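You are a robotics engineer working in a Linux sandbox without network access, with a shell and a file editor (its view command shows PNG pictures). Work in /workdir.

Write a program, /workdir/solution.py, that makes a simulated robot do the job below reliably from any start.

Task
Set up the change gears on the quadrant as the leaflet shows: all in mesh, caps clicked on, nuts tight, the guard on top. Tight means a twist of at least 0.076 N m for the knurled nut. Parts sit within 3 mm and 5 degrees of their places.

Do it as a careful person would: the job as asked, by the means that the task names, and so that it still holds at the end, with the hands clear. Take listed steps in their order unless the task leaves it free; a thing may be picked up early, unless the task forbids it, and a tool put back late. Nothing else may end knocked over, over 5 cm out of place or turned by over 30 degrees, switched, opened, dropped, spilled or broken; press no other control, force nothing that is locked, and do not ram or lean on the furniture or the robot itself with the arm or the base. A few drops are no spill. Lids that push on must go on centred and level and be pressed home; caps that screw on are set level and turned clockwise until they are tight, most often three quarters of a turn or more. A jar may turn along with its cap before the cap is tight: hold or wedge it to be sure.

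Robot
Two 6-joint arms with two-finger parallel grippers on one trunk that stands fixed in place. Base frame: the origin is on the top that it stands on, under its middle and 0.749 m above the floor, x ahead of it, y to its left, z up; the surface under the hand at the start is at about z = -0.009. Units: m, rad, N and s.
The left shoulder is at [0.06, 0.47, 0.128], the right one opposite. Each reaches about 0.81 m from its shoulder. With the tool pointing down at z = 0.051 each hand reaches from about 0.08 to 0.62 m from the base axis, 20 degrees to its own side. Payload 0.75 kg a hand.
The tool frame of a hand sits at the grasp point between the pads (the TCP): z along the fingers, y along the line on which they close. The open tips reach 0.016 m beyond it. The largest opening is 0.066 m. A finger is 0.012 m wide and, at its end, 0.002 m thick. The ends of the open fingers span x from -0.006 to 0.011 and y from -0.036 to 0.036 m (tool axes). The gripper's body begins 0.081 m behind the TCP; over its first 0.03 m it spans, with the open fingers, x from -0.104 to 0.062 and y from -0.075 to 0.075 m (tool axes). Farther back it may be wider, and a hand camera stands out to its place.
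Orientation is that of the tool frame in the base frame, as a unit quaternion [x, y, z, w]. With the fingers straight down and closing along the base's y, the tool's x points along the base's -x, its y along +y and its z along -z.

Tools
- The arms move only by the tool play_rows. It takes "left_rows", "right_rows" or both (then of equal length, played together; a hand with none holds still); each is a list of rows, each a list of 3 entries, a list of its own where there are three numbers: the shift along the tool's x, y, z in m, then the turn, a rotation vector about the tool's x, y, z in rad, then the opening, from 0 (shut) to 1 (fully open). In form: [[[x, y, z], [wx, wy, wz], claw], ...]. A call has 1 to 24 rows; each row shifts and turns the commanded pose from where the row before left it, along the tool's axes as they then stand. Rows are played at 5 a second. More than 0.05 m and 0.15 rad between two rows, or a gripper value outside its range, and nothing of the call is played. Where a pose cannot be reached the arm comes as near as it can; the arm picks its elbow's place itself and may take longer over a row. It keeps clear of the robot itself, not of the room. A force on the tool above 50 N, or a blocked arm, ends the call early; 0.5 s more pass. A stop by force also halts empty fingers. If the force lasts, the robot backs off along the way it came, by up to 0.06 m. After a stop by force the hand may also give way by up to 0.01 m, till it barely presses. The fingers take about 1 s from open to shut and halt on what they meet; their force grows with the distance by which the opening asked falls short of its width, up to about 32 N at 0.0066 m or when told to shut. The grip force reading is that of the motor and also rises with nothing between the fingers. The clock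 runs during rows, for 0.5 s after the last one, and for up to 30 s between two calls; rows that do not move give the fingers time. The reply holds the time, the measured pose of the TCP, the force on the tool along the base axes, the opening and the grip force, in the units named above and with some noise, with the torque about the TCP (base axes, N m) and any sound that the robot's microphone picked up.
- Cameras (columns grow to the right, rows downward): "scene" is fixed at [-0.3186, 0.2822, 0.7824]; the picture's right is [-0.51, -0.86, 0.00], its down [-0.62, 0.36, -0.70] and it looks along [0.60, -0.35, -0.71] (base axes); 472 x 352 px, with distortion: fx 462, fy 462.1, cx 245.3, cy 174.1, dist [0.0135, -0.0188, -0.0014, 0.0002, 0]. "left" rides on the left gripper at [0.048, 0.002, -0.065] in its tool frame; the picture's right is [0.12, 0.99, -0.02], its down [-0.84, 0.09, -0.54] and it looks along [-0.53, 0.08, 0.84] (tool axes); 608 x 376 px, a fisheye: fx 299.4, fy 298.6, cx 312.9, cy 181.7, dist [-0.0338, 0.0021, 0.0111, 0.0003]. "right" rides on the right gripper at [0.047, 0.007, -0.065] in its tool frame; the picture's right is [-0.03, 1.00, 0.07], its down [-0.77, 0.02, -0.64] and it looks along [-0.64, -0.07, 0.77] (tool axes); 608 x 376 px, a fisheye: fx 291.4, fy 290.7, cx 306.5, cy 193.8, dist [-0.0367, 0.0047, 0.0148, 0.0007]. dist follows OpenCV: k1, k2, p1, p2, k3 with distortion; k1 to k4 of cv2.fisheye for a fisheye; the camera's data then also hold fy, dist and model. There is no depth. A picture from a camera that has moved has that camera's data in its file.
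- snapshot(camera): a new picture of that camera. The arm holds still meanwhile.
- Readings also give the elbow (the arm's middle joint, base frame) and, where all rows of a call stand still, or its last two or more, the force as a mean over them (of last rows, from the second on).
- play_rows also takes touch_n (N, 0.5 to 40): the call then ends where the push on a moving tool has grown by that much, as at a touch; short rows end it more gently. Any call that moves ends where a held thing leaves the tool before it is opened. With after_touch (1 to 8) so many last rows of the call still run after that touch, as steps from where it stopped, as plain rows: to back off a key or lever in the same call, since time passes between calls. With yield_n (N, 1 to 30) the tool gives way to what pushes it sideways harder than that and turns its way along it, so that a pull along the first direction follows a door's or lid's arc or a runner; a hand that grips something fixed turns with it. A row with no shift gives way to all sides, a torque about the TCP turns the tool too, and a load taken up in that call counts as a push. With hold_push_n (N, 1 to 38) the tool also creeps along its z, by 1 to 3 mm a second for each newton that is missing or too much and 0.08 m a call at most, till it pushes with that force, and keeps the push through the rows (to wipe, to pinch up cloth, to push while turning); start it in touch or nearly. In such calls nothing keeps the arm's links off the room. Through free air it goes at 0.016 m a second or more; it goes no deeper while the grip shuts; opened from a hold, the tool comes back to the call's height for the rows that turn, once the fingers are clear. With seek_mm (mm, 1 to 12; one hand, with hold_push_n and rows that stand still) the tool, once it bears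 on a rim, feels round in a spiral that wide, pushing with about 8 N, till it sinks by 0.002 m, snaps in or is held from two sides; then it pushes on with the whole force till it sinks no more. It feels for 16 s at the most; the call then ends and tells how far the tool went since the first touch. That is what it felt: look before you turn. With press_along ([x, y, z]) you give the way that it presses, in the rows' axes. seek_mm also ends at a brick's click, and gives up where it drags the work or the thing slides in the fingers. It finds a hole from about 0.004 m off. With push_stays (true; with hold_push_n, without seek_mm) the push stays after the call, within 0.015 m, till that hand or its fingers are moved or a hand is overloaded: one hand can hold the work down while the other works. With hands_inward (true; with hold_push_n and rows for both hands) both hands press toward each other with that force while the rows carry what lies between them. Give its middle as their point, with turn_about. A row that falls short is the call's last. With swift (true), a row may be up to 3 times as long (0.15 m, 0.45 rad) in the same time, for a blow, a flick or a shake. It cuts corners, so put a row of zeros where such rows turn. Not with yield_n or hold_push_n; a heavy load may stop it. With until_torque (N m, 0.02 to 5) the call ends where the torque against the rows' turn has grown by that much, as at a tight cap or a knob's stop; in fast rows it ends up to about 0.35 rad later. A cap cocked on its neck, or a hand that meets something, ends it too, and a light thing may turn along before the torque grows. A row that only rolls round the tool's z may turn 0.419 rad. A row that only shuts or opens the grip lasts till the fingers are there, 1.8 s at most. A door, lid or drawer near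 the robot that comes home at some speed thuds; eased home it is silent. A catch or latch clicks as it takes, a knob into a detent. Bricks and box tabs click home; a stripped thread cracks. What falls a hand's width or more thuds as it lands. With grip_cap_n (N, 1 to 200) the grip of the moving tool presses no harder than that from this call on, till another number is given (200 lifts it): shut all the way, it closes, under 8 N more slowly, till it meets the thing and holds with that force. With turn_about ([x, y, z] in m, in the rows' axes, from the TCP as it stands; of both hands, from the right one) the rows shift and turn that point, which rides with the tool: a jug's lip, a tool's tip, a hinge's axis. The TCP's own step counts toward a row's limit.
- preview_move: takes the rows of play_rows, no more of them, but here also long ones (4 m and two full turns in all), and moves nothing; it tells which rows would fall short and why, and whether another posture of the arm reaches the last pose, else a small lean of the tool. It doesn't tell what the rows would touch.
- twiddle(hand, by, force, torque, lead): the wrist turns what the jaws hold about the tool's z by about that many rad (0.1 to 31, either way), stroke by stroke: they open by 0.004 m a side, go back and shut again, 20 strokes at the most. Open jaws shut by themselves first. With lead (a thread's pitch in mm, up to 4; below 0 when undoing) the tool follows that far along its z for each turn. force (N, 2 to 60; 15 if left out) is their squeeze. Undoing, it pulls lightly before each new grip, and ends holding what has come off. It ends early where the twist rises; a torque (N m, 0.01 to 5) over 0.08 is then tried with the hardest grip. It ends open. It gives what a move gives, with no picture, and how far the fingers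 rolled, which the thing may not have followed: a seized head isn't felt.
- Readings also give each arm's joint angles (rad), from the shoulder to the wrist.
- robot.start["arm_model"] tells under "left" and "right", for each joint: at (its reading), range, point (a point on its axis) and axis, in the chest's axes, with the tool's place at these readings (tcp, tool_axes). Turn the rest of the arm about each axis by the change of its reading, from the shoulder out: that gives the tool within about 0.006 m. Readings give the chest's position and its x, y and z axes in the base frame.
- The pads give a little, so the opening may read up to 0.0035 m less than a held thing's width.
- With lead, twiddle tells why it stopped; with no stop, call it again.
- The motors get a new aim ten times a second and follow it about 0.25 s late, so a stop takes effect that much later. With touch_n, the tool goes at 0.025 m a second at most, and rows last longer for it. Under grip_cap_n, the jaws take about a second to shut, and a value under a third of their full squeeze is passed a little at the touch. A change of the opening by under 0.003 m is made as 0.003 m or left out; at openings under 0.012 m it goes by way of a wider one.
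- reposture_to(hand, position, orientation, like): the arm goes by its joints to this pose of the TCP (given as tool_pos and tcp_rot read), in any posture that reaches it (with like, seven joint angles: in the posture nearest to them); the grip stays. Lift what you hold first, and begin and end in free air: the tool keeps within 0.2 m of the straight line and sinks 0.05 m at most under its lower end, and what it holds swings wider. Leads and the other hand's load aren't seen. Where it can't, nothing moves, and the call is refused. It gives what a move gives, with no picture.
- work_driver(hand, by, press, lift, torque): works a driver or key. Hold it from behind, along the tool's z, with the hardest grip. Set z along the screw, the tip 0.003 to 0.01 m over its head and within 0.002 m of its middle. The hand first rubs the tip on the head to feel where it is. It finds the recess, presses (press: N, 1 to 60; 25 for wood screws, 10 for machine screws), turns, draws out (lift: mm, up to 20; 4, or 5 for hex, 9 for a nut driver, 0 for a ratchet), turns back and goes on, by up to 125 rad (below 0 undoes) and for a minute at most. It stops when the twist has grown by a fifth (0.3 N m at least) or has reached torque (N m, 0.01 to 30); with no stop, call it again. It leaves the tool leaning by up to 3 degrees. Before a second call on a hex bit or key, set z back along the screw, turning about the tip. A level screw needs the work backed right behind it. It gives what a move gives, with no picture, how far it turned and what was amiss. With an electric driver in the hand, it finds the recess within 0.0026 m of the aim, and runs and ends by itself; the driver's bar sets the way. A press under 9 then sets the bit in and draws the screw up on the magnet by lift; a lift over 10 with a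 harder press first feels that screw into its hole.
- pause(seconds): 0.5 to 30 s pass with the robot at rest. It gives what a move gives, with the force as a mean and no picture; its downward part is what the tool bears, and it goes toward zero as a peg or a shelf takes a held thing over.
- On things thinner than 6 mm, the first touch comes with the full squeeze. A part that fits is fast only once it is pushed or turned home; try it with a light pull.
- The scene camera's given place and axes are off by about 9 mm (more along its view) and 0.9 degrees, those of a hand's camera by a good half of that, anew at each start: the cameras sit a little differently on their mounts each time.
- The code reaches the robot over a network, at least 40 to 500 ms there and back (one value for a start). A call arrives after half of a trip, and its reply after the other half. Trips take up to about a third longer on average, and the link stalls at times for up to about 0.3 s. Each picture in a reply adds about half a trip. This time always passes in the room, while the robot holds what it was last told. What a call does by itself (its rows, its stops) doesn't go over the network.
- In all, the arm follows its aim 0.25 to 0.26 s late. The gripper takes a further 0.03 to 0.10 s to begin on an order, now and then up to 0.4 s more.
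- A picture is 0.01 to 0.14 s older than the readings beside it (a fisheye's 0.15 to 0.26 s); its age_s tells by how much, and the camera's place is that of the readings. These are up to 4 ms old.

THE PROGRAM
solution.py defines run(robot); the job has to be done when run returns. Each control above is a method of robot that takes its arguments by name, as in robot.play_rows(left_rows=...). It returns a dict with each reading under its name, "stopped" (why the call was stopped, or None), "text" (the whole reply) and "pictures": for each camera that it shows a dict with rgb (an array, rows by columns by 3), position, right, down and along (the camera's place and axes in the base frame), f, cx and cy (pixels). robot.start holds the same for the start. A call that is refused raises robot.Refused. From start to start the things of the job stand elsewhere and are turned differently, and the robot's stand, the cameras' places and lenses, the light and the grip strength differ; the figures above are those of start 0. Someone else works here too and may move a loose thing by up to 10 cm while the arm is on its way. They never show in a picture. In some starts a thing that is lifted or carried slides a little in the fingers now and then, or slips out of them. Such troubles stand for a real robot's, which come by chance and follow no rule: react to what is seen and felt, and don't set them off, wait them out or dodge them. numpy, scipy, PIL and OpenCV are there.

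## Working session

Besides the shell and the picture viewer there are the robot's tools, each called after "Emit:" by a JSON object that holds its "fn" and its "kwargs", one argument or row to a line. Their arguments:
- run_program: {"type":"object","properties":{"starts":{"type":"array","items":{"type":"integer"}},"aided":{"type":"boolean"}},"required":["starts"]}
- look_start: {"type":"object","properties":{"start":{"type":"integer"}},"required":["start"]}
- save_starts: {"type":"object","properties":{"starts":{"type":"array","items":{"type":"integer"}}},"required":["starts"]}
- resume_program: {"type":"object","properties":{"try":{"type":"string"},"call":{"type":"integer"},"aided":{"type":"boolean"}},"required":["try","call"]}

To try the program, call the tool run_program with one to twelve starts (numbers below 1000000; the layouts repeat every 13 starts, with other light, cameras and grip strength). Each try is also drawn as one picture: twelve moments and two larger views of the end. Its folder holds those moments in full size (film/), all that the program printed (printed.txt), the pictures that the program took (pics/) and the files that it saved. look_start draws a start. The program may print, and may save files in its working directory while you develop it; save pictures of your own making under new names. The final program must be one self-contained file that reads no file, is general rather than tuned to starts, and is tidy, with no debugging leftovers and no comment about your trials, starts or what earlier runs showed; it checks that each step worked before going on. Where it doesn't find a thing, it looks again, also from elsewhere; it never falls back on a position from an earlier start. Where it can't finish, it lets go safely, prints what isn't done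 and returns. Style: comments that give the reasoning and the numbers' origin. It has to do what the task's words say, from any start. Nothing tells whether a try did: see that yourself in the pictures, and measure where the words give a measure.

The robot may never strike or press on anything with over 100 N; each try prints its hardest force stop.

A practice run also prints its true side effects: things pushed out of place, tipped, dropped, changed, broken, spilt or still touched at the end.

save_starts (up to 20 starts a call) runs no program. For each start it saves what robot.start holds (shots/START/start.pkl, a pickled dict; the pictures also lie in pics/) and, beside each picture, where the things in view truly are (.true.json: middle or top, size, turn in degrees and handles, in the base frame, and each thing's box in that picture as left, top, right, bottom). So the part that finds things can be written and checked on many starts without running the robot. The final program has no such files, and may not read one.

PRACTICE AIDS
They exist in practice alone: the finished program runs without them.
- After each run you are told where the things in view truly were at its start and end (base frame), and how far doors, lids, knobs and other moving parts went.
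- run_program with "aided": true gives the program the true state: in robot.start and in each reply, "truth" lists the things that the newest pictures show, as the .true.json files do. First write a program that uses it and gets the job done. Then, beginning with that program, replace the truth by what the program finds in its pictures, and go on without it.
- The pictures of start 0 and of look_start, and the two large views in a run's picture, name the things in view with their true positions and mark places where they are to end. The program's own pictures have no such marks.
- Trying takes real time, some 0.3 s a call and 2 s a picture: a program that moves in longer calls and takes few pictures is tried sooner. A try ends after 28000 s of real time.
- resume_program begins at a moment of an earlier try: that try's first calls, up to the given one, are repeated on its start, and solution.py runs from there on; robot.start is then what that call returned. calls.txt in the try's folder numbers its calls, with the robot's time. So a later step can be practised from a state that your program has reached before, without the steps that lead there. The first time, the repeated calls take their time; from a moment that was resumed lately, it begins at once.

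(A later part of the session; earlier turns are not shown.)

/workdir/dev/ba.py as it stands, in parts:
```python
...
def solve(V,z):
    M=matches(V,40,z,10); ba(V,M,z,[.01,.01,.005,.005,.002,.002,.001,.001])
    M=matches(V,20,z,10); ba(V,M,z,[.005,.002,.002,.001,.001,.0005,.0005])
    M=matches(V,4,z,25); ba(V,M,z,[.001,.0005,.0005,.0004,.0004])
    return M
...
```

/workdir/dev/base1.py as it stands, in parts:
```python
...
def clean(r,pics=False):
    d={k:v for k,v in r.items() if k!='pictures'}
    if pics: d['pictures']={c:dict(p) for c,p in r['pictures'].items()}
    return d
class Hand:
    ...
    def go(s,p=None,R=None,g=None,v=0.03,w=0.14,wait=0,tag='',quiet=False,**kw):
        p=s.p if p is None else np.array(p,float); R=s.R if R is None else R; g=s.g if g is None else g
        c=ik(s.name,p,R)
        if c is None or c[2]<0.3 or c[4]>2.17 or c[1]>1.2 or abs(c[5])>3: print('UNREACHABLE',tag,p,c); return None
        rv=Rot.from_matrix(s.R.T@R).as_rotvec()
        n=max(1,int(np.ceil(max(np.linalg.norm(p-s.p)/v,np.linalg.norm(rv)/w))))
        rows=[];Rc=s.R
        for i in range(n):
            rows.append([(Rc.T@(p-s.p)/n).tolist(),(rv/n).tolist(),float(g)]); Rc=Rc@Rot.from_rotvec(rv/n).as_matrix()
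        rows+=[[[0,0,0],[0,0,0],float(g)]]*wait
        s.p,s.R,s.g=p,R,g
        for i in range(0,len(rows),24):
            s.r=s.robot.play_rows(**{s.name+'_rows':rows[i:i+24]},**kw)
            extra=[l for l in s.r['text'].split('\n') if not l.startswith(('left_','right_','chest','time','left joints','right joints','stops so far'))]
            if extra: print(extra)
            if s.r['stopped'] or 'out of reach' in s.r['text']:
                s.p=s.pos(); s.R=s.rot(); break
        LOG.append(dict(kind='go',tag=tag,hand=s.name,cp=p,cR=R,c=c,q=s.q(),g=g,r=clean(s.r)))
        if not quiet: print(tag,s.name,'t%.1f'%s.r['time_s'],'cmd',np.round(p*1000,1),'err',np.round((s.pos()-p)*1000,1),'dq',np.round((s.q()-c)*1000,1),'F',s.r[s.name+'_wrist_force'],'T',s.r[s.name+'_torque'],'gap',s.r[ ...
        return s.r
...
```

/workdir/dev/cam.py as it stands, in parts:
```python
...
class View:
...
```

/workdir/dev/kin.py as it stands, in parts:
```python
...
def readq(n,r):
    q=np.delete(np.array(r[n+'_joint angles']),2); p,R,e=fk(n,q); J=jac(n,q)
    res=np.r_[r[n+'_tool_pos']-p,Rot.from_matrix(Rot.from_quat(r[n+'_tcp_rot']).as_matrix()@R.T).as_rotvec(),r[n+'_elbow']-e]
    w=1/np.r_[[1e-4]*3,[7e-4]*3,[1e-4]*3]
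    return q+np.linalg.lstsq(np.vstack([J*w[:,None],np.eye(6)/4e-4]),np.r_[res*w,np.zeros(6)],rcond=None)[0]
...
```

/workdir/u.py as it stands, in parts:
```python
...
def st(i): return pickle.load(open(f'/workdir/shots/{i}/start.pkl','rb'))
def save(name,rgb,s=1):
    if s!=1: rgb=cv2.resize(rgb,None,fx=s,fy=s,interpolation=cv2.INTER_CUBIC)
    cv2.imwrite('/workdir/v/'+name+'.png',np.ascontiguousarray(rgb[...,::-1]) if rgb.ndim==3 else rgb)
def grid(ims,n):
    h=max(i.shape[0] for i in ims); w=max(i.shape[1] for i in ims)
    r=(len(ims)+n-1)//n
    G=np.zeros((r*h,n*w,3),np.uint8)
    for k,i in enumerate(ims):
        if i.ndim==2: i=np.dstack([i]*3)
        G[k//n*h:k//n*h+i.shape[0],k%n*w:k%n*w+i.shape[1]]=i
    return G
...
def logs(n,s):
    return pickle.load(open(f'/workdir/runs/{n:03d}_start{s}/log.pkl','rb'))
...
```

View /workdir/v/a.png

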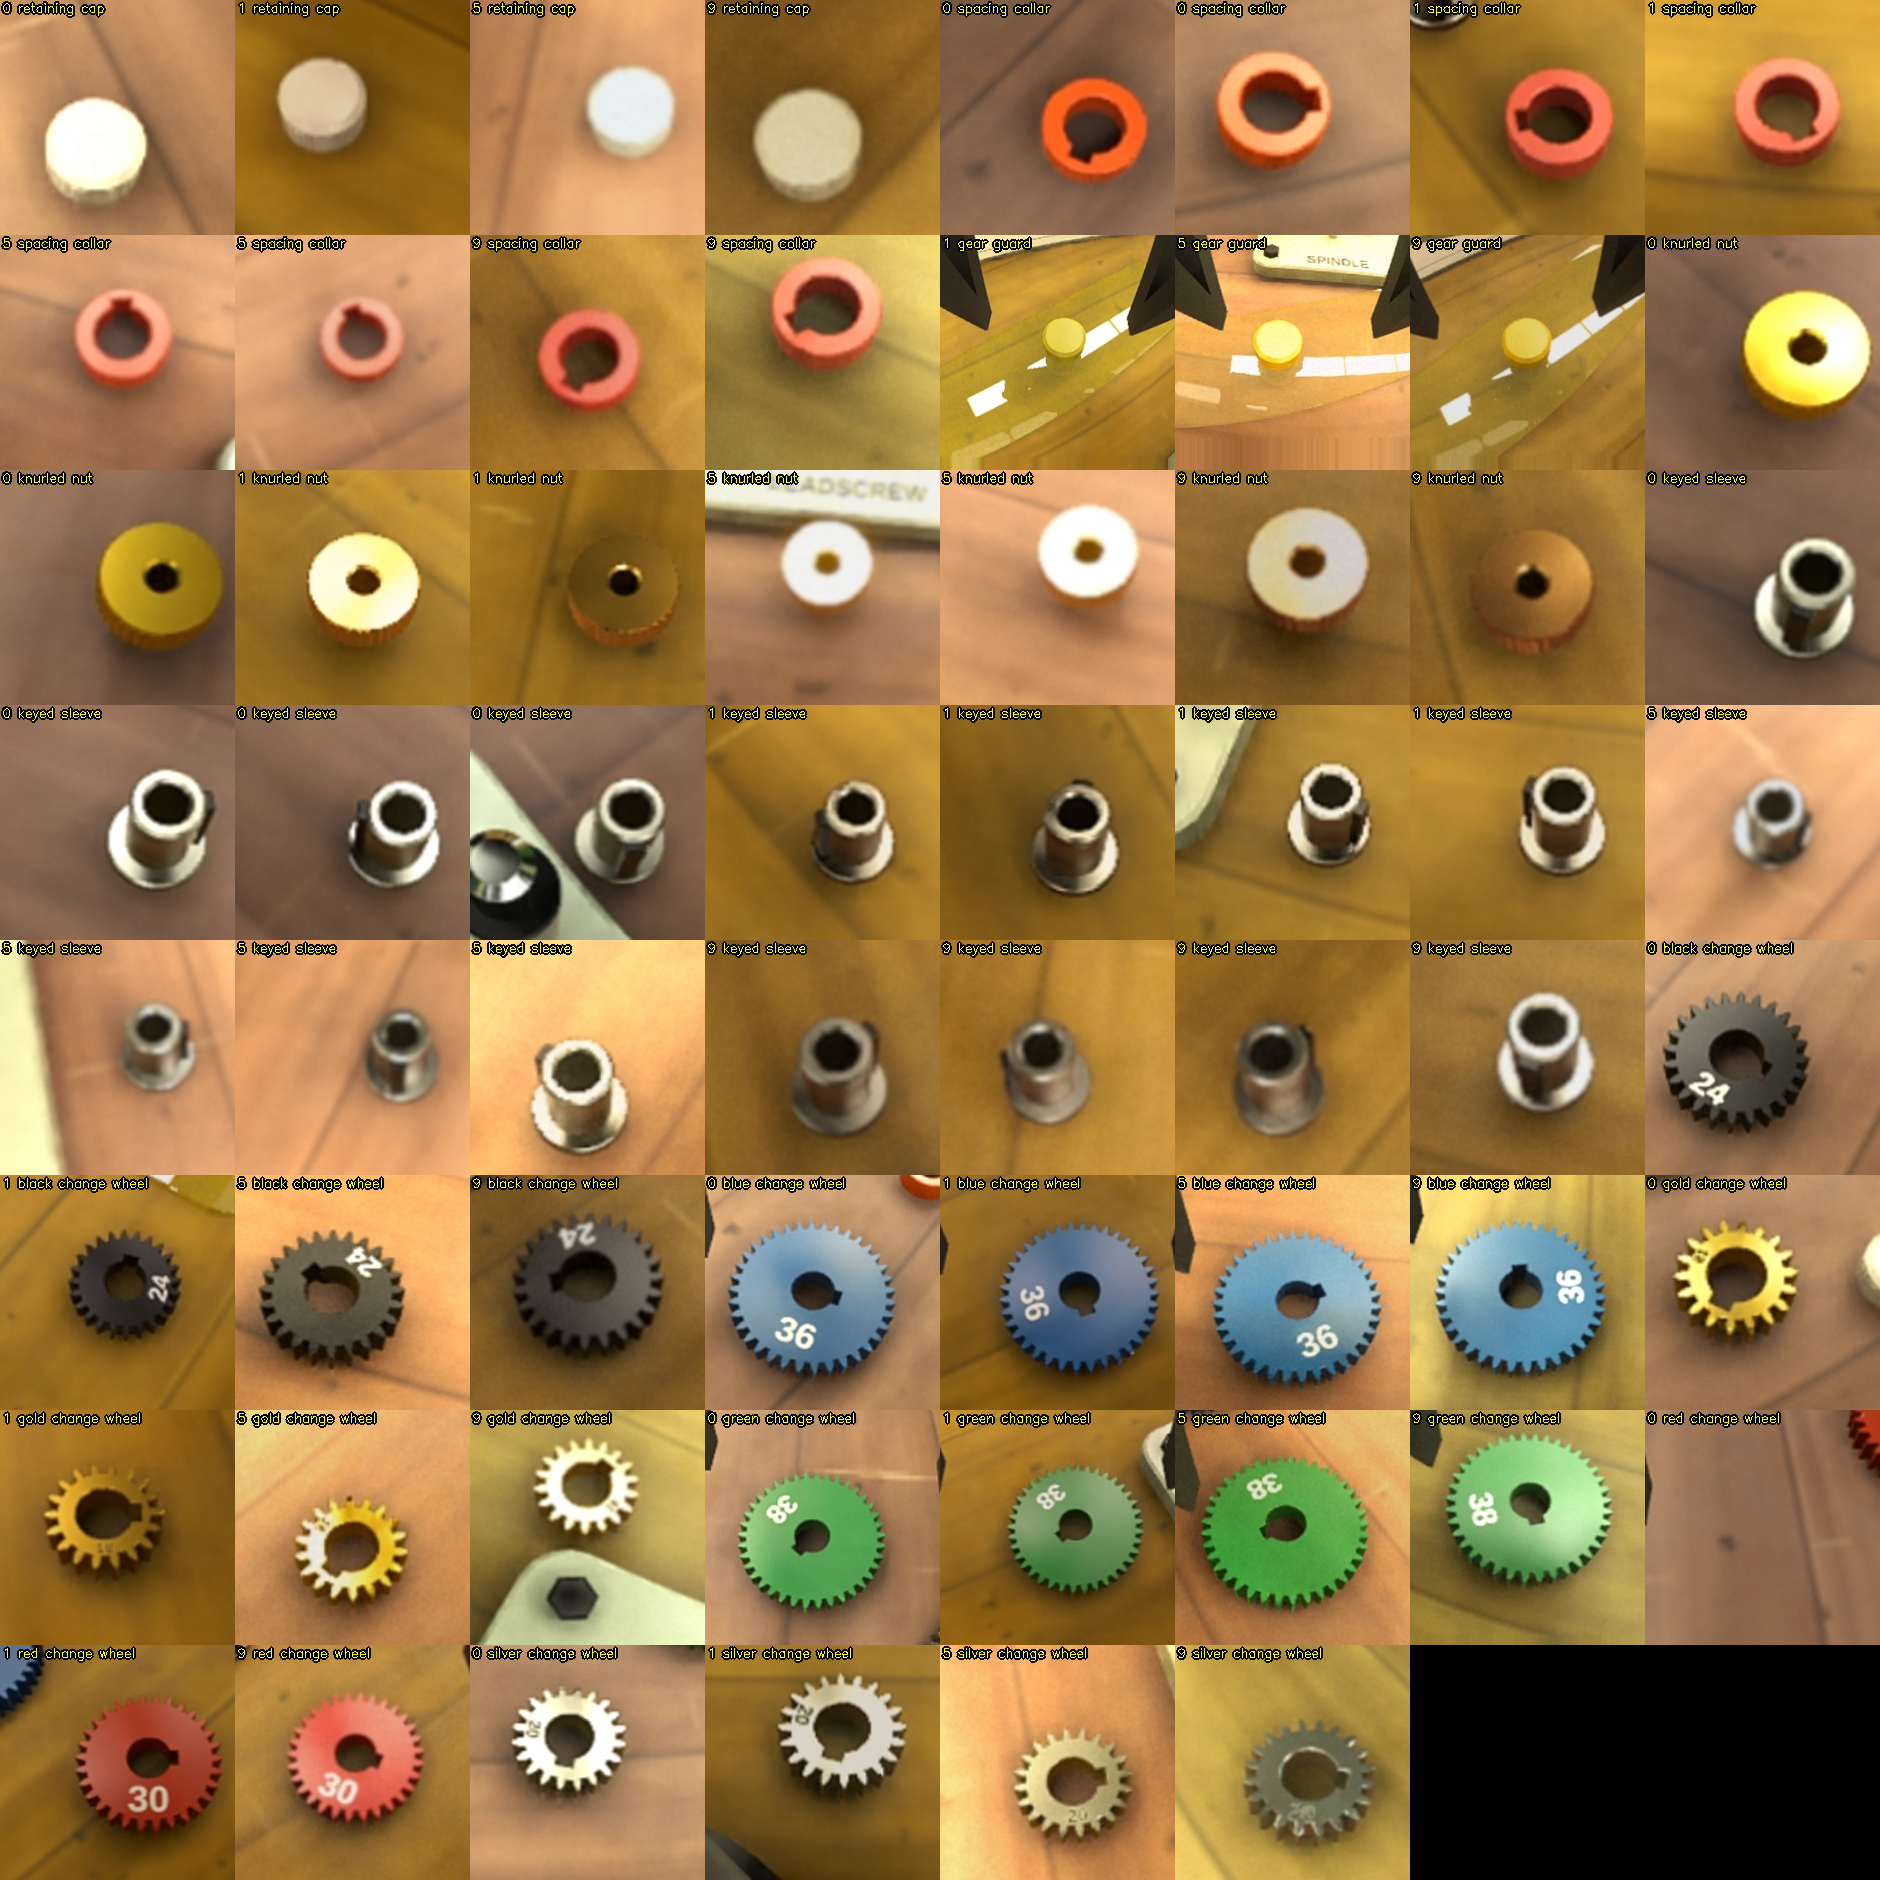

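```bash
mkdir -p /workdir/src; cd /workdir; cat > src/10_geometry.py <<'E'
import itertools

import cv2
import numpy as np
from scipy.spatial.transform import Rotation

MM = 0.001
DEG = np.pi / 180


class Trouble(Exception):
    """A step did not work; the message tells what was seen or felt."""


# ------------------------------------------------------------------------------------------------
# Poses (4 x 4 matrices) and the arms' nominal kinematics
# ------------------------------------------------------------------------------------------------

inv = np.linalg.inv
norm = np.linalg.norm


def shift(x=0.0, y=0.0, z=0.0):
    pose = np.eye(4)
    pose[:3, 3] = x, y, z
    return pose


def turn(x=0.0, y=0.0, z=0.0):
    """The pose that turns by this rotation vector."""
    pose = np.eye(4)
    pose[:3, :3] = cv2.Rodrigues(np.array([x, y, z], float))[0]
    return pose


def rotvec(pose):
    return Rotation.from_matrix(pose[:3, :3]).as_rotvec()


def nudged(pose, step):
    """The pose shifted by step[:3] and turned about its own origin by step[3:] (outer axes)."""
    out = turn(*step[3:]) @ pose
    out[:3, 3] = pose[:3, 3] + step[:3]
    return out


def step_between(old, new):
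    """The step for which nudged(old, step) is new."""
    return np.r_[new[:3, 3] - old[:3, 3], rotvec(new[:3, :3] @ old[:3, :3].T)]


def apply(pose, points):
    return np.asarray(points, float) @ pose[:3, :3].T + pose[:3, 3]


def motion_of(levers):
    """How points at these levers from a pose's origin move with each entry of a step (n, 3, 6)."""
    turning = np.cross(np.eye(3)[None], levers[:, None]).transpose(0, 2, 1)
    return np.concatenate([np.broadcast_to(np.eye(3), turning.shape), turning], 2)


def wrap(angle, period=2 * np.pi):
    return (angle + period / 2) % period - period / 2


def bearing(vector):
    return np.arctan2(vector[1], vector[0])


def yaw_of(pose):
    return bearing(pose[:, 0])


def tilt_of(pose):
    return np.arccos(np.clip(pose[2, 2], -1, 1))


# A hand with this turn points down, with its camera behind it (toward -x) and looking along +x.
DOWN = turn(y=np.pi)

# Link lengths from the joints' points in robot.start["arm_model"]. The upper arm is cranked: the
# line from shoulder to elbow leads the shoulder's reading by CRANK.
UPPER_ARM, CRANK, FOREARM, WRIST_TO_TCP = 0.30585, 0.19595, 0.3, 0.19974
SIDE = {"left": -1, "right": 1}


def shoulder(side):
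    return np.array([0.06, -0.47 * SIDE[side], 0.128])


def elbow_pose(side, q):
    return (shift(*shoulder(side)) @ turn(z=SIDE[side] * q[0]) @ turn(y=q[1] + CRANK)
            @ shift(z=UPPER_ARM) @ turn(y=q[2] - CRANK))


def forward(side, q):
    """The TCP's pose at these angles of waist, shoulder, elbow, forearm roll, wrist and roll."""
    sense = SIDE[side]
    return (elbow_pose(side, q) @ shift(z=FOREARM) @ turn(z=sense * q[3]) @ turn(y=q[4])
            @ turn(z=sense * q[5]) @ shift(z=WRIST_TO_TCP))


def inverse(side, pose):
    """The elbow-up joint angles for a pose of the TCP; out of reach, those of a stretched arm."""
    sense = SIDE[side]
    wrist = pose[:3, 3] - pose[:3, 2] * WRIST_TO_TCP - shoulder(side)
    cosine = (wrist @ wrist - UPPER_ARM ** 2 - FOREARM ** 2) / (2 * UPPER_ARM * FOREARM)
    bend = np.arccos(np.clip(cosine, -1, 1))
    lean = (np.arctan2(norm(wrist[:2]), wrist[2])
            - np.arctan2(FOREARM * np.sin(bend), UPPER_ARM + FOREARM * np.cos(bend)))
    rest = (turn(z=bearing(wrist)) @ turn(y=lean + bend)).T @ pose
    return np.array([sense * bearing(wrist), lean - CRANK, bend + CRANK,
                     sense * bearing(rest[:, 2]), tilt_of(rest),
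                     sense * np.arctan2(rest[2, 1], -rest[2, 0])])


def jacobian(function, x):
    """The steps of a pose-valued function for a unit change in each entry of x (6, n)."""
    here = function(x)
    return np.array([step_between(here, function(x + d)) for d in np.eye(len(x)) * 1e-5]).T / 1e-5


def read_joints(side, reply):
    """Joint angles from a reply. They are rounded to 1 mrad (0.5 mm at the hand), so they are
    sharpened with the places of TCP and elbow, which are read to 0.1 mm."""
    q = np.delete(np.array(reply[side + "_joint angles"], float), 2)
    read = shift(*reply[side + "_tool_pos"])
    read[:3, :3] = Rotation.from_quat(reply[side + "_tcp_rot"]).as_matrix()
    rows = np.vstack([jacobian(lambda x: forward(side, x), q),
                      jacobian(lambda x: elbow_pose(side, x), q)[:3], np.eye(6)])
    gaps = np.r_[step_between(forward(side, q), read),
                 reply[side + "_elbow"] - elbow_pose(side, q)[:3, 3], np.zeros(6)]
    noise = np.repeat([1e-4, 7e-4, 1e-4, 4e-4, 4e-4], 3)
    return q + np.linalg.lstsq(rows / noise[:, None], gaps / noise, rcond=None)[0]


E
cat > dev/fing.py <<'E'
import sys; sys.path.insert(0,'/workdir')
from u import *
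exec(open('/workdir/src/10_geometry.py').read())
from dev.cam import View
from scipy.optimize import least_squares
np.set_printoptions(suppress=True,linewidth=200,precision=2)
D=[]
def add(key,n,pic,r):
    v=View(pic); C=np.eye(4); C[:3,:3]=v.R; C[:3,3]=v.p
    v.mount=inv(forward(n,read_joints(n,r)))@C; v.gap=r[n+'_finger_gap']; v.key=key; v.im=cv2.GaussianBlur(v.rgb.astype(np.float32).mean(2),(0,0),0.6); D.append(v)
for s in (0,1,5,9):
    for e in logs(7,s):
        if e['kind']=='snap' and e['tag']=='g': add((s,e['hand']),e['hand'],e['r']['pictures'][e['hand']],e['last'])
for i in range(40):
    s=st(i)
    for n in ('left','right'): add((i,n),n,s['pictures'][n],s)
keys=sorted({v.key for v in D})
def segs(m,g):
    a,a2,b,t,c,d,b2,off,zt,a3=m; out=[]
    for s in (1,-1):
        P=lambda x,t,z: np.array([x,s*(g*500+t+off),z])*MM
        out+=[(P(a,0,zt),P(-a2,0,zt),6,1),(P(-a2,0,zt),P(-b,0,-45),16,1),(P(c,d,-22),P(a3,t,zt),14,1)]
        if 0: out+=[(P(a,0,zt),P(b2,0,-25),10,0)]
    return out
def pts(m,g):
    S=segs(m,g); P=np.concatenate([a+(b-a)*np.linspace(.15 if n<8 else .05,.85 if n<8 else .95,n)[:,None] for a,b,n,_ in S])
    T=np.concatenate([np.tile((b-a)/norm(b-a)*(1 if k<3 else -1),(n,1)) for k,(a,b,n,_) in enumerate(S)]); return P,T
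def pr(v,x,P): return v.pix(apply(inv(nudged(v.mount,x)),P))
m=np.array([5,5,14,2,14,18,12,0,16,5.]); X={k:np.zeros(6) for k in keys}
def search(v,x,m,R):
    P,T=pts(m,v.gap); u=pr(v,x,P); t=pr(v,x,P+T*1e-4)-u; t/=norm(t,axis=1)[:,None]; n=np.c_[-t[:,1],t[:,0]]
    k=np.arange(-R-1,R+1.1,0.5); q=(u[:,None]+n[:,None]*k[None,:,None]).astype(np.float32)
    I=cv2.remap(v.im,q[...,0],q[...,1],cv2.INTER_LINEAR); G=(I[:,2:]-I[:,:-2]); Gn=G/(I[:,1:-1]+20)
    j=(Gn if R>4 else G)[:,1:-1].argmax(1)+1; i=np.arange(len(j)); a,b,c=G[i,j-1],G[i,j],G[i,j+1]
    d=k[1:-1][j]+0.5*np.clip((a-c)/(2*(a-2*b+c)-1e-6),-1,1)
    w=(b>6)*1.0
    if v.gap<0.03: w[:22]*=0; w[36:58]*=0
    return u+n*d[:,None],n,w
for it,R in enumerate((30,30,20,12,8,5,3,2,2)):
    O=[search(v,X[v.key],m,R) for v in D]
    N=10+6*len(keys)
    for _ in range(4):
      H=np.zeros((N,N)); g=np.zeros(N); E=[]
      for v,(o,n,w) in zip(D,O):
        f=lambda z: ((pr(v,z[10:],pts(z[:10],v.gap)[0])-o)*n).sum(1)
        z=np.r_[m,X[v.key]]; r=f(z); J=np.array([(f(z+d)-r)/1e-6 for d in np.eye(16)*1e-6]).T
        ww=w/(1+(r/(R/6))**2)/(R/6)**2/4; i=keys.index(v.key); idx=np.r_[0:10,10+6*i:16+6*i]
        H[np.ix_(idx,idx)]+=J.T@(J*ww[:,None]); g[idx]+=J.T@(ww*r); E.append(r[w>0])
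      pw=np.r_[[.05]*10,np.tile(1/np.r_[[.003]*3,[.005]*3]**2,len(keys))]; z=np.r_[m*0,np.ravel([X[k] for k in keys])]
      pw[7]=1e4; pw[8]=1e4; pw[9]=1e4
      H[0,0]+=1e4;H[1,1]+=1e4;H[0,1]-=1e4;H[1,0]-=1e4
      d=-np.linalg.solve(H+np.diag(pw),g+pw*z); m=m+d[:10]
      for i,k in enumerate(keys): X[k]=X[k]+d[10+6*i:16+6*i]
    print(R,m,np.percentile(abs(np.concatenate(E)),[50,90,97]))
A=np.array([X[k] for k in keys])*1000; print(A.mean(0),A.std(0),abs(A).max(0)); print(A[:4])
ims=[]
for v in D[:3]+D[16:19]:
    im=cv2.resize(v.rgb,None,fx=2,fy=2,interpolation=cv2.INTER_CUBIC)
    for u in pr(v,X[v.key],pts(m,v.gap)[0]): cv2.circle(im,tuple(int(a) for a in u*2+1),1,(0,255,0),-1)
    for s in (1,-1):
        Q=np.array([[x,s*(v.gap*500+t),z] for x,t,z in ((5,0,16),(-5,0,16),(5,2,16),(-15,0,-55),(13,0,-20),(13,18,-22),(22,0,-38),(22,24,-38),(10,40,-45),(30,0,-55),(30,25,-55))])*MM
        for k,u in enumerate(pr(v,X[v.key],Q)): cv2.circle(im,tuple(int(a) for a in u*2+1),3,(255,0,0),-1); cv2.putText(im,str(k),tuple(int(a) for a in u*2+4),0,.6,(255,255,255))
    ims.append(im)
save('a',grid(ims,2),0.8)
E
time python3 dev/fing.py
```

```text
30 [ 1.59  1.59 12.39 10.72 17.78 13.31 12.    0.   16.    5.  ] [ 1.21  8.29 22.67]
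30 [ 1.59  1.59 12.26  9.4  17.27 13.86 12.    0.   16.    5.01] [ 0.98  4.3  14.9 ]
20 [ 2.23  2.23 12.77  7.8  16.4  14.48 12.    0.01 16.    5.01] [ 0.73  3.03 10.86]
12 [ 3.21  3.21 13.64  5.59 15.19 15.34 12.    0.02 16.    5.02] [0.52 1.98 5.32]
8 [ 3.92  3.92 14.31  3.91 14.31 15.94 12.    0.03 16.    5.03] [0.43 1.6  3.79]
5 [ 4.45  4.45 14.82  2.57 13.66 16.38 12.    0.05 16.01  5.04] [0.36 1.42 3.35]
3 [ 4.79  4.79 15.15  1.81 13.33 16.49 12.    0.07 16.01  5.06] [0.27 1.26 2.55]
2 [ 4.89  4.89 15.25  1.55 13.29 16.34 12.    0.1  16.01  5.07] [0.24 1.12 1.93]
2 [ 4.93  4.93 15.29  1.43 13.25 16.37 12.    0.13 16.01  5.09] [0.24 1.16 1.98]
[-3.97  0.01 -0.54 -1.07 -0.99  0.3 ] [4.04 2.76 5.33 5.94 3.31 4.92] [11.97  7.41 15.79 14.31  8.6  13.58]
[[ 0.84 -0.45 -7.32 -6.31 -2.85 -7.68]
 [-6.47  6.51  3.58 -7.63  0.31 -5.54]
 [-5.7   0.31 -0.16  6.2  -0.41  1.78]
 [-1.19  0.89 -0.63 -6.09 -3.02 -3.63]]
real	0m10.577s
user	0m10.591s
sys	0m0.180s
```

View /workdir/v/a.png

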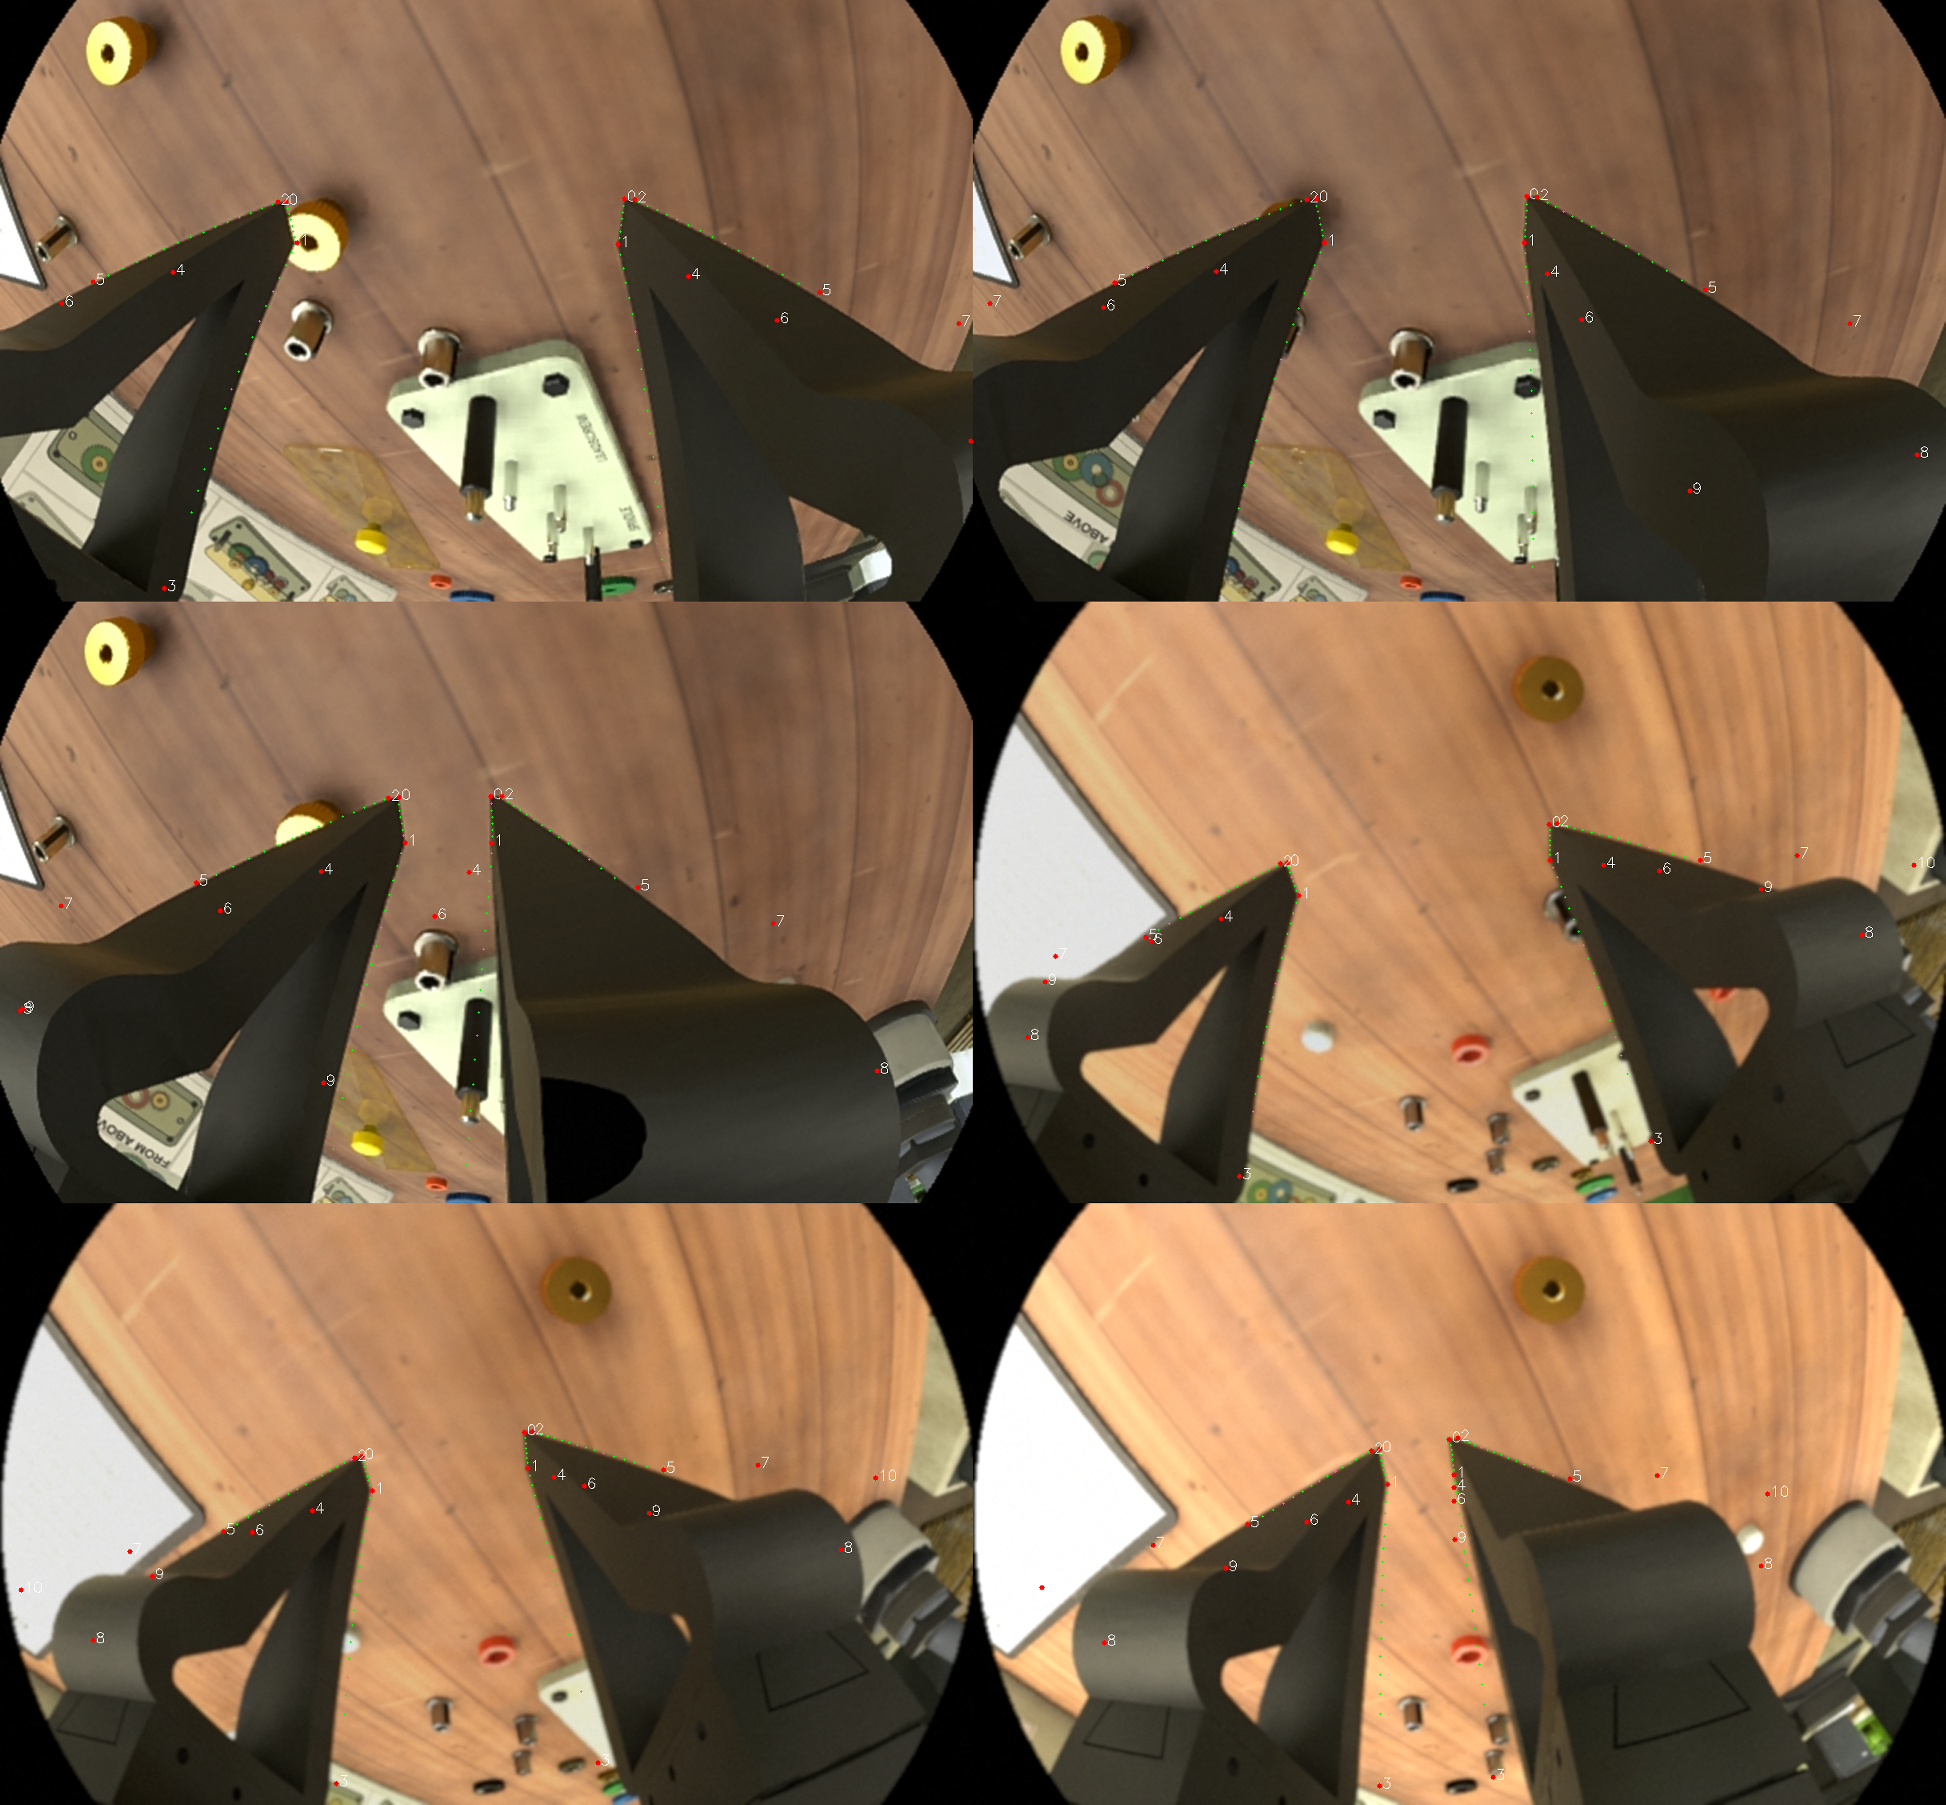

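```bash
cd /workdir; python3 - <<'E'
s=open('dev/fing.py').read()
s=s.replace("a,a2,b,t,c,d,b2,off,zt,a3=m; out=[]","a,a2,b,t,c,d,tc,off,zt,zb=m; out=[]")
s=s.replace("out+=[(P(a,0,zt),P(-a2,0,zt),6,1),(P(-a2,0,zt),P(-b,0,-45),16,1),(P(c,d,-22),P(a3,t,zt),14,1)]","out+=[(P(a,0,zt),P(-a2,0,zb),6,1),(P(-a2,0,zb),P(-b,tc,-45),16,1),(P(c,d,-22),P(a,t,zt),14,1)]")
s=s.replace("m=np.array([5,5,14,2,14,18,12,0,16,5.])","m=np.array([7,3,14,1.5,15,17,2,0,16,16.])")
s=s.replace("pw[7]=1e4; pw[8]=1e4; pw[9]=1e4","pw[3]=1e4").replace("H[0,0]+=1e4;H[1,1]+=1e4;H[0,1]-=1e4;H[1,0]-=1e4","H[8,8]+=1e2;H[9,9]+=1e2;H[8,9]-=1e2;H[9,8]-=1e2")
s=s.replace("(30,30,20,12,8,5,3,2,2)","(40,30,30,20,12,8,5,3,3,2,2,2)").replace("if v.gap<0.03:","if v.gap<0.01:")
s=s.replace("((5,0,16),(-5,0,16),(5,2,16),(-15,0,-55),(13,0,-20),(13,18,-22),(22,0,-38),(22,24,-38),(10,40,-45),(30,0,-55),(30,25,-55))","((14,1.5,-22),(17,2,-35),(17,23,-36),(24,24,-45),(26,26,-52),(22,27,-60),(10,32,-60),(-15,3,-60),(25,3,-50),(0,60,-65))")
open('dev/fing.py','w').write(s)
E
python3 dev/fing.py
```

```text
40 [10.35 -0.62 21.33  1.5  16.93 18.54  6.02 -0.68 13.8  13.77] [ 1.06  8.04 26.78]
30 [ 9.93 -0.37 21.8   1.5  17.25 17.71  6.02 -0.46 14.89 14.88] [ 0.66  3.58 13.53]
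30 [ 9.93 -0.36 21.72  1.5  17.23 17.73  5.99 -0.46 14.89 14.87] [ 0.61  3.43 14.1 ]
20 [ 9.71  0.03 22.02  1.5  17.03 18.08  5.99 -0.26 15.3  15.29] [ 0.46  2.   10.07]
12 [ 9.55  0.34 22.4   1.5  16.88 18.34  6.06 -0.13 15.63 15.63] [0.32 1.04 4.15]
8 [ 9.43  0.5  22.57  1.5  16.84 18.4   6.07 -0.07 15.88 15.9 ] [0.25 0.75 1.68]
5 [ 9.41  0.53 22.67  1.5  16.81 18.48  6.1  -0.06 15.96 16.01] [0.2  0.58 1.08]
3 [ 9.41  0.57 22.76  1.5  16.83 18.51  6.12 -0.07 16.04 16.13] [0.16 0.5  1.03]
3 [ 9.4   0.56 22.72  1.51 16.83 18.45  6.11 -0.07 15.99 16.09] [0.16 0.49 1.03]
2 [ 9.4   0.57 22.78  1.51 16.83 18.48  6.13 -0.07 16.04 16.14] [0.14 0.46 0.91]
2 [ 9.4   0.57 22.77  1.51 16.83 18.45  6.13 -0.07 15.99 16.09] [0.14 0.46 0.93]
2 [ 9.4   0.57 22.77  1.51 16.83 18.45  6.13 -0.07 15.99 16.1 ] [0.14 0.45 0.91]
[ 0.    0.06  0.   -0.63 -0.    0.19] [4.36 3.12 5.69 4.44 2.97 4.62] [12.43  7.49 15.02 12.52  7.66 14.91]
[[ 5.35 -0.49 -6.66 -6.72 -7.66 -8.01]
 [-2.52  7.4   4.29  1.17  1.05 -2.28]
 [-1.79 -1.48  0.5  -7.67  0.87 -6.89]
 [ 3.32  1.7  -0.01  0.69 -7.6  -0.18]]
```

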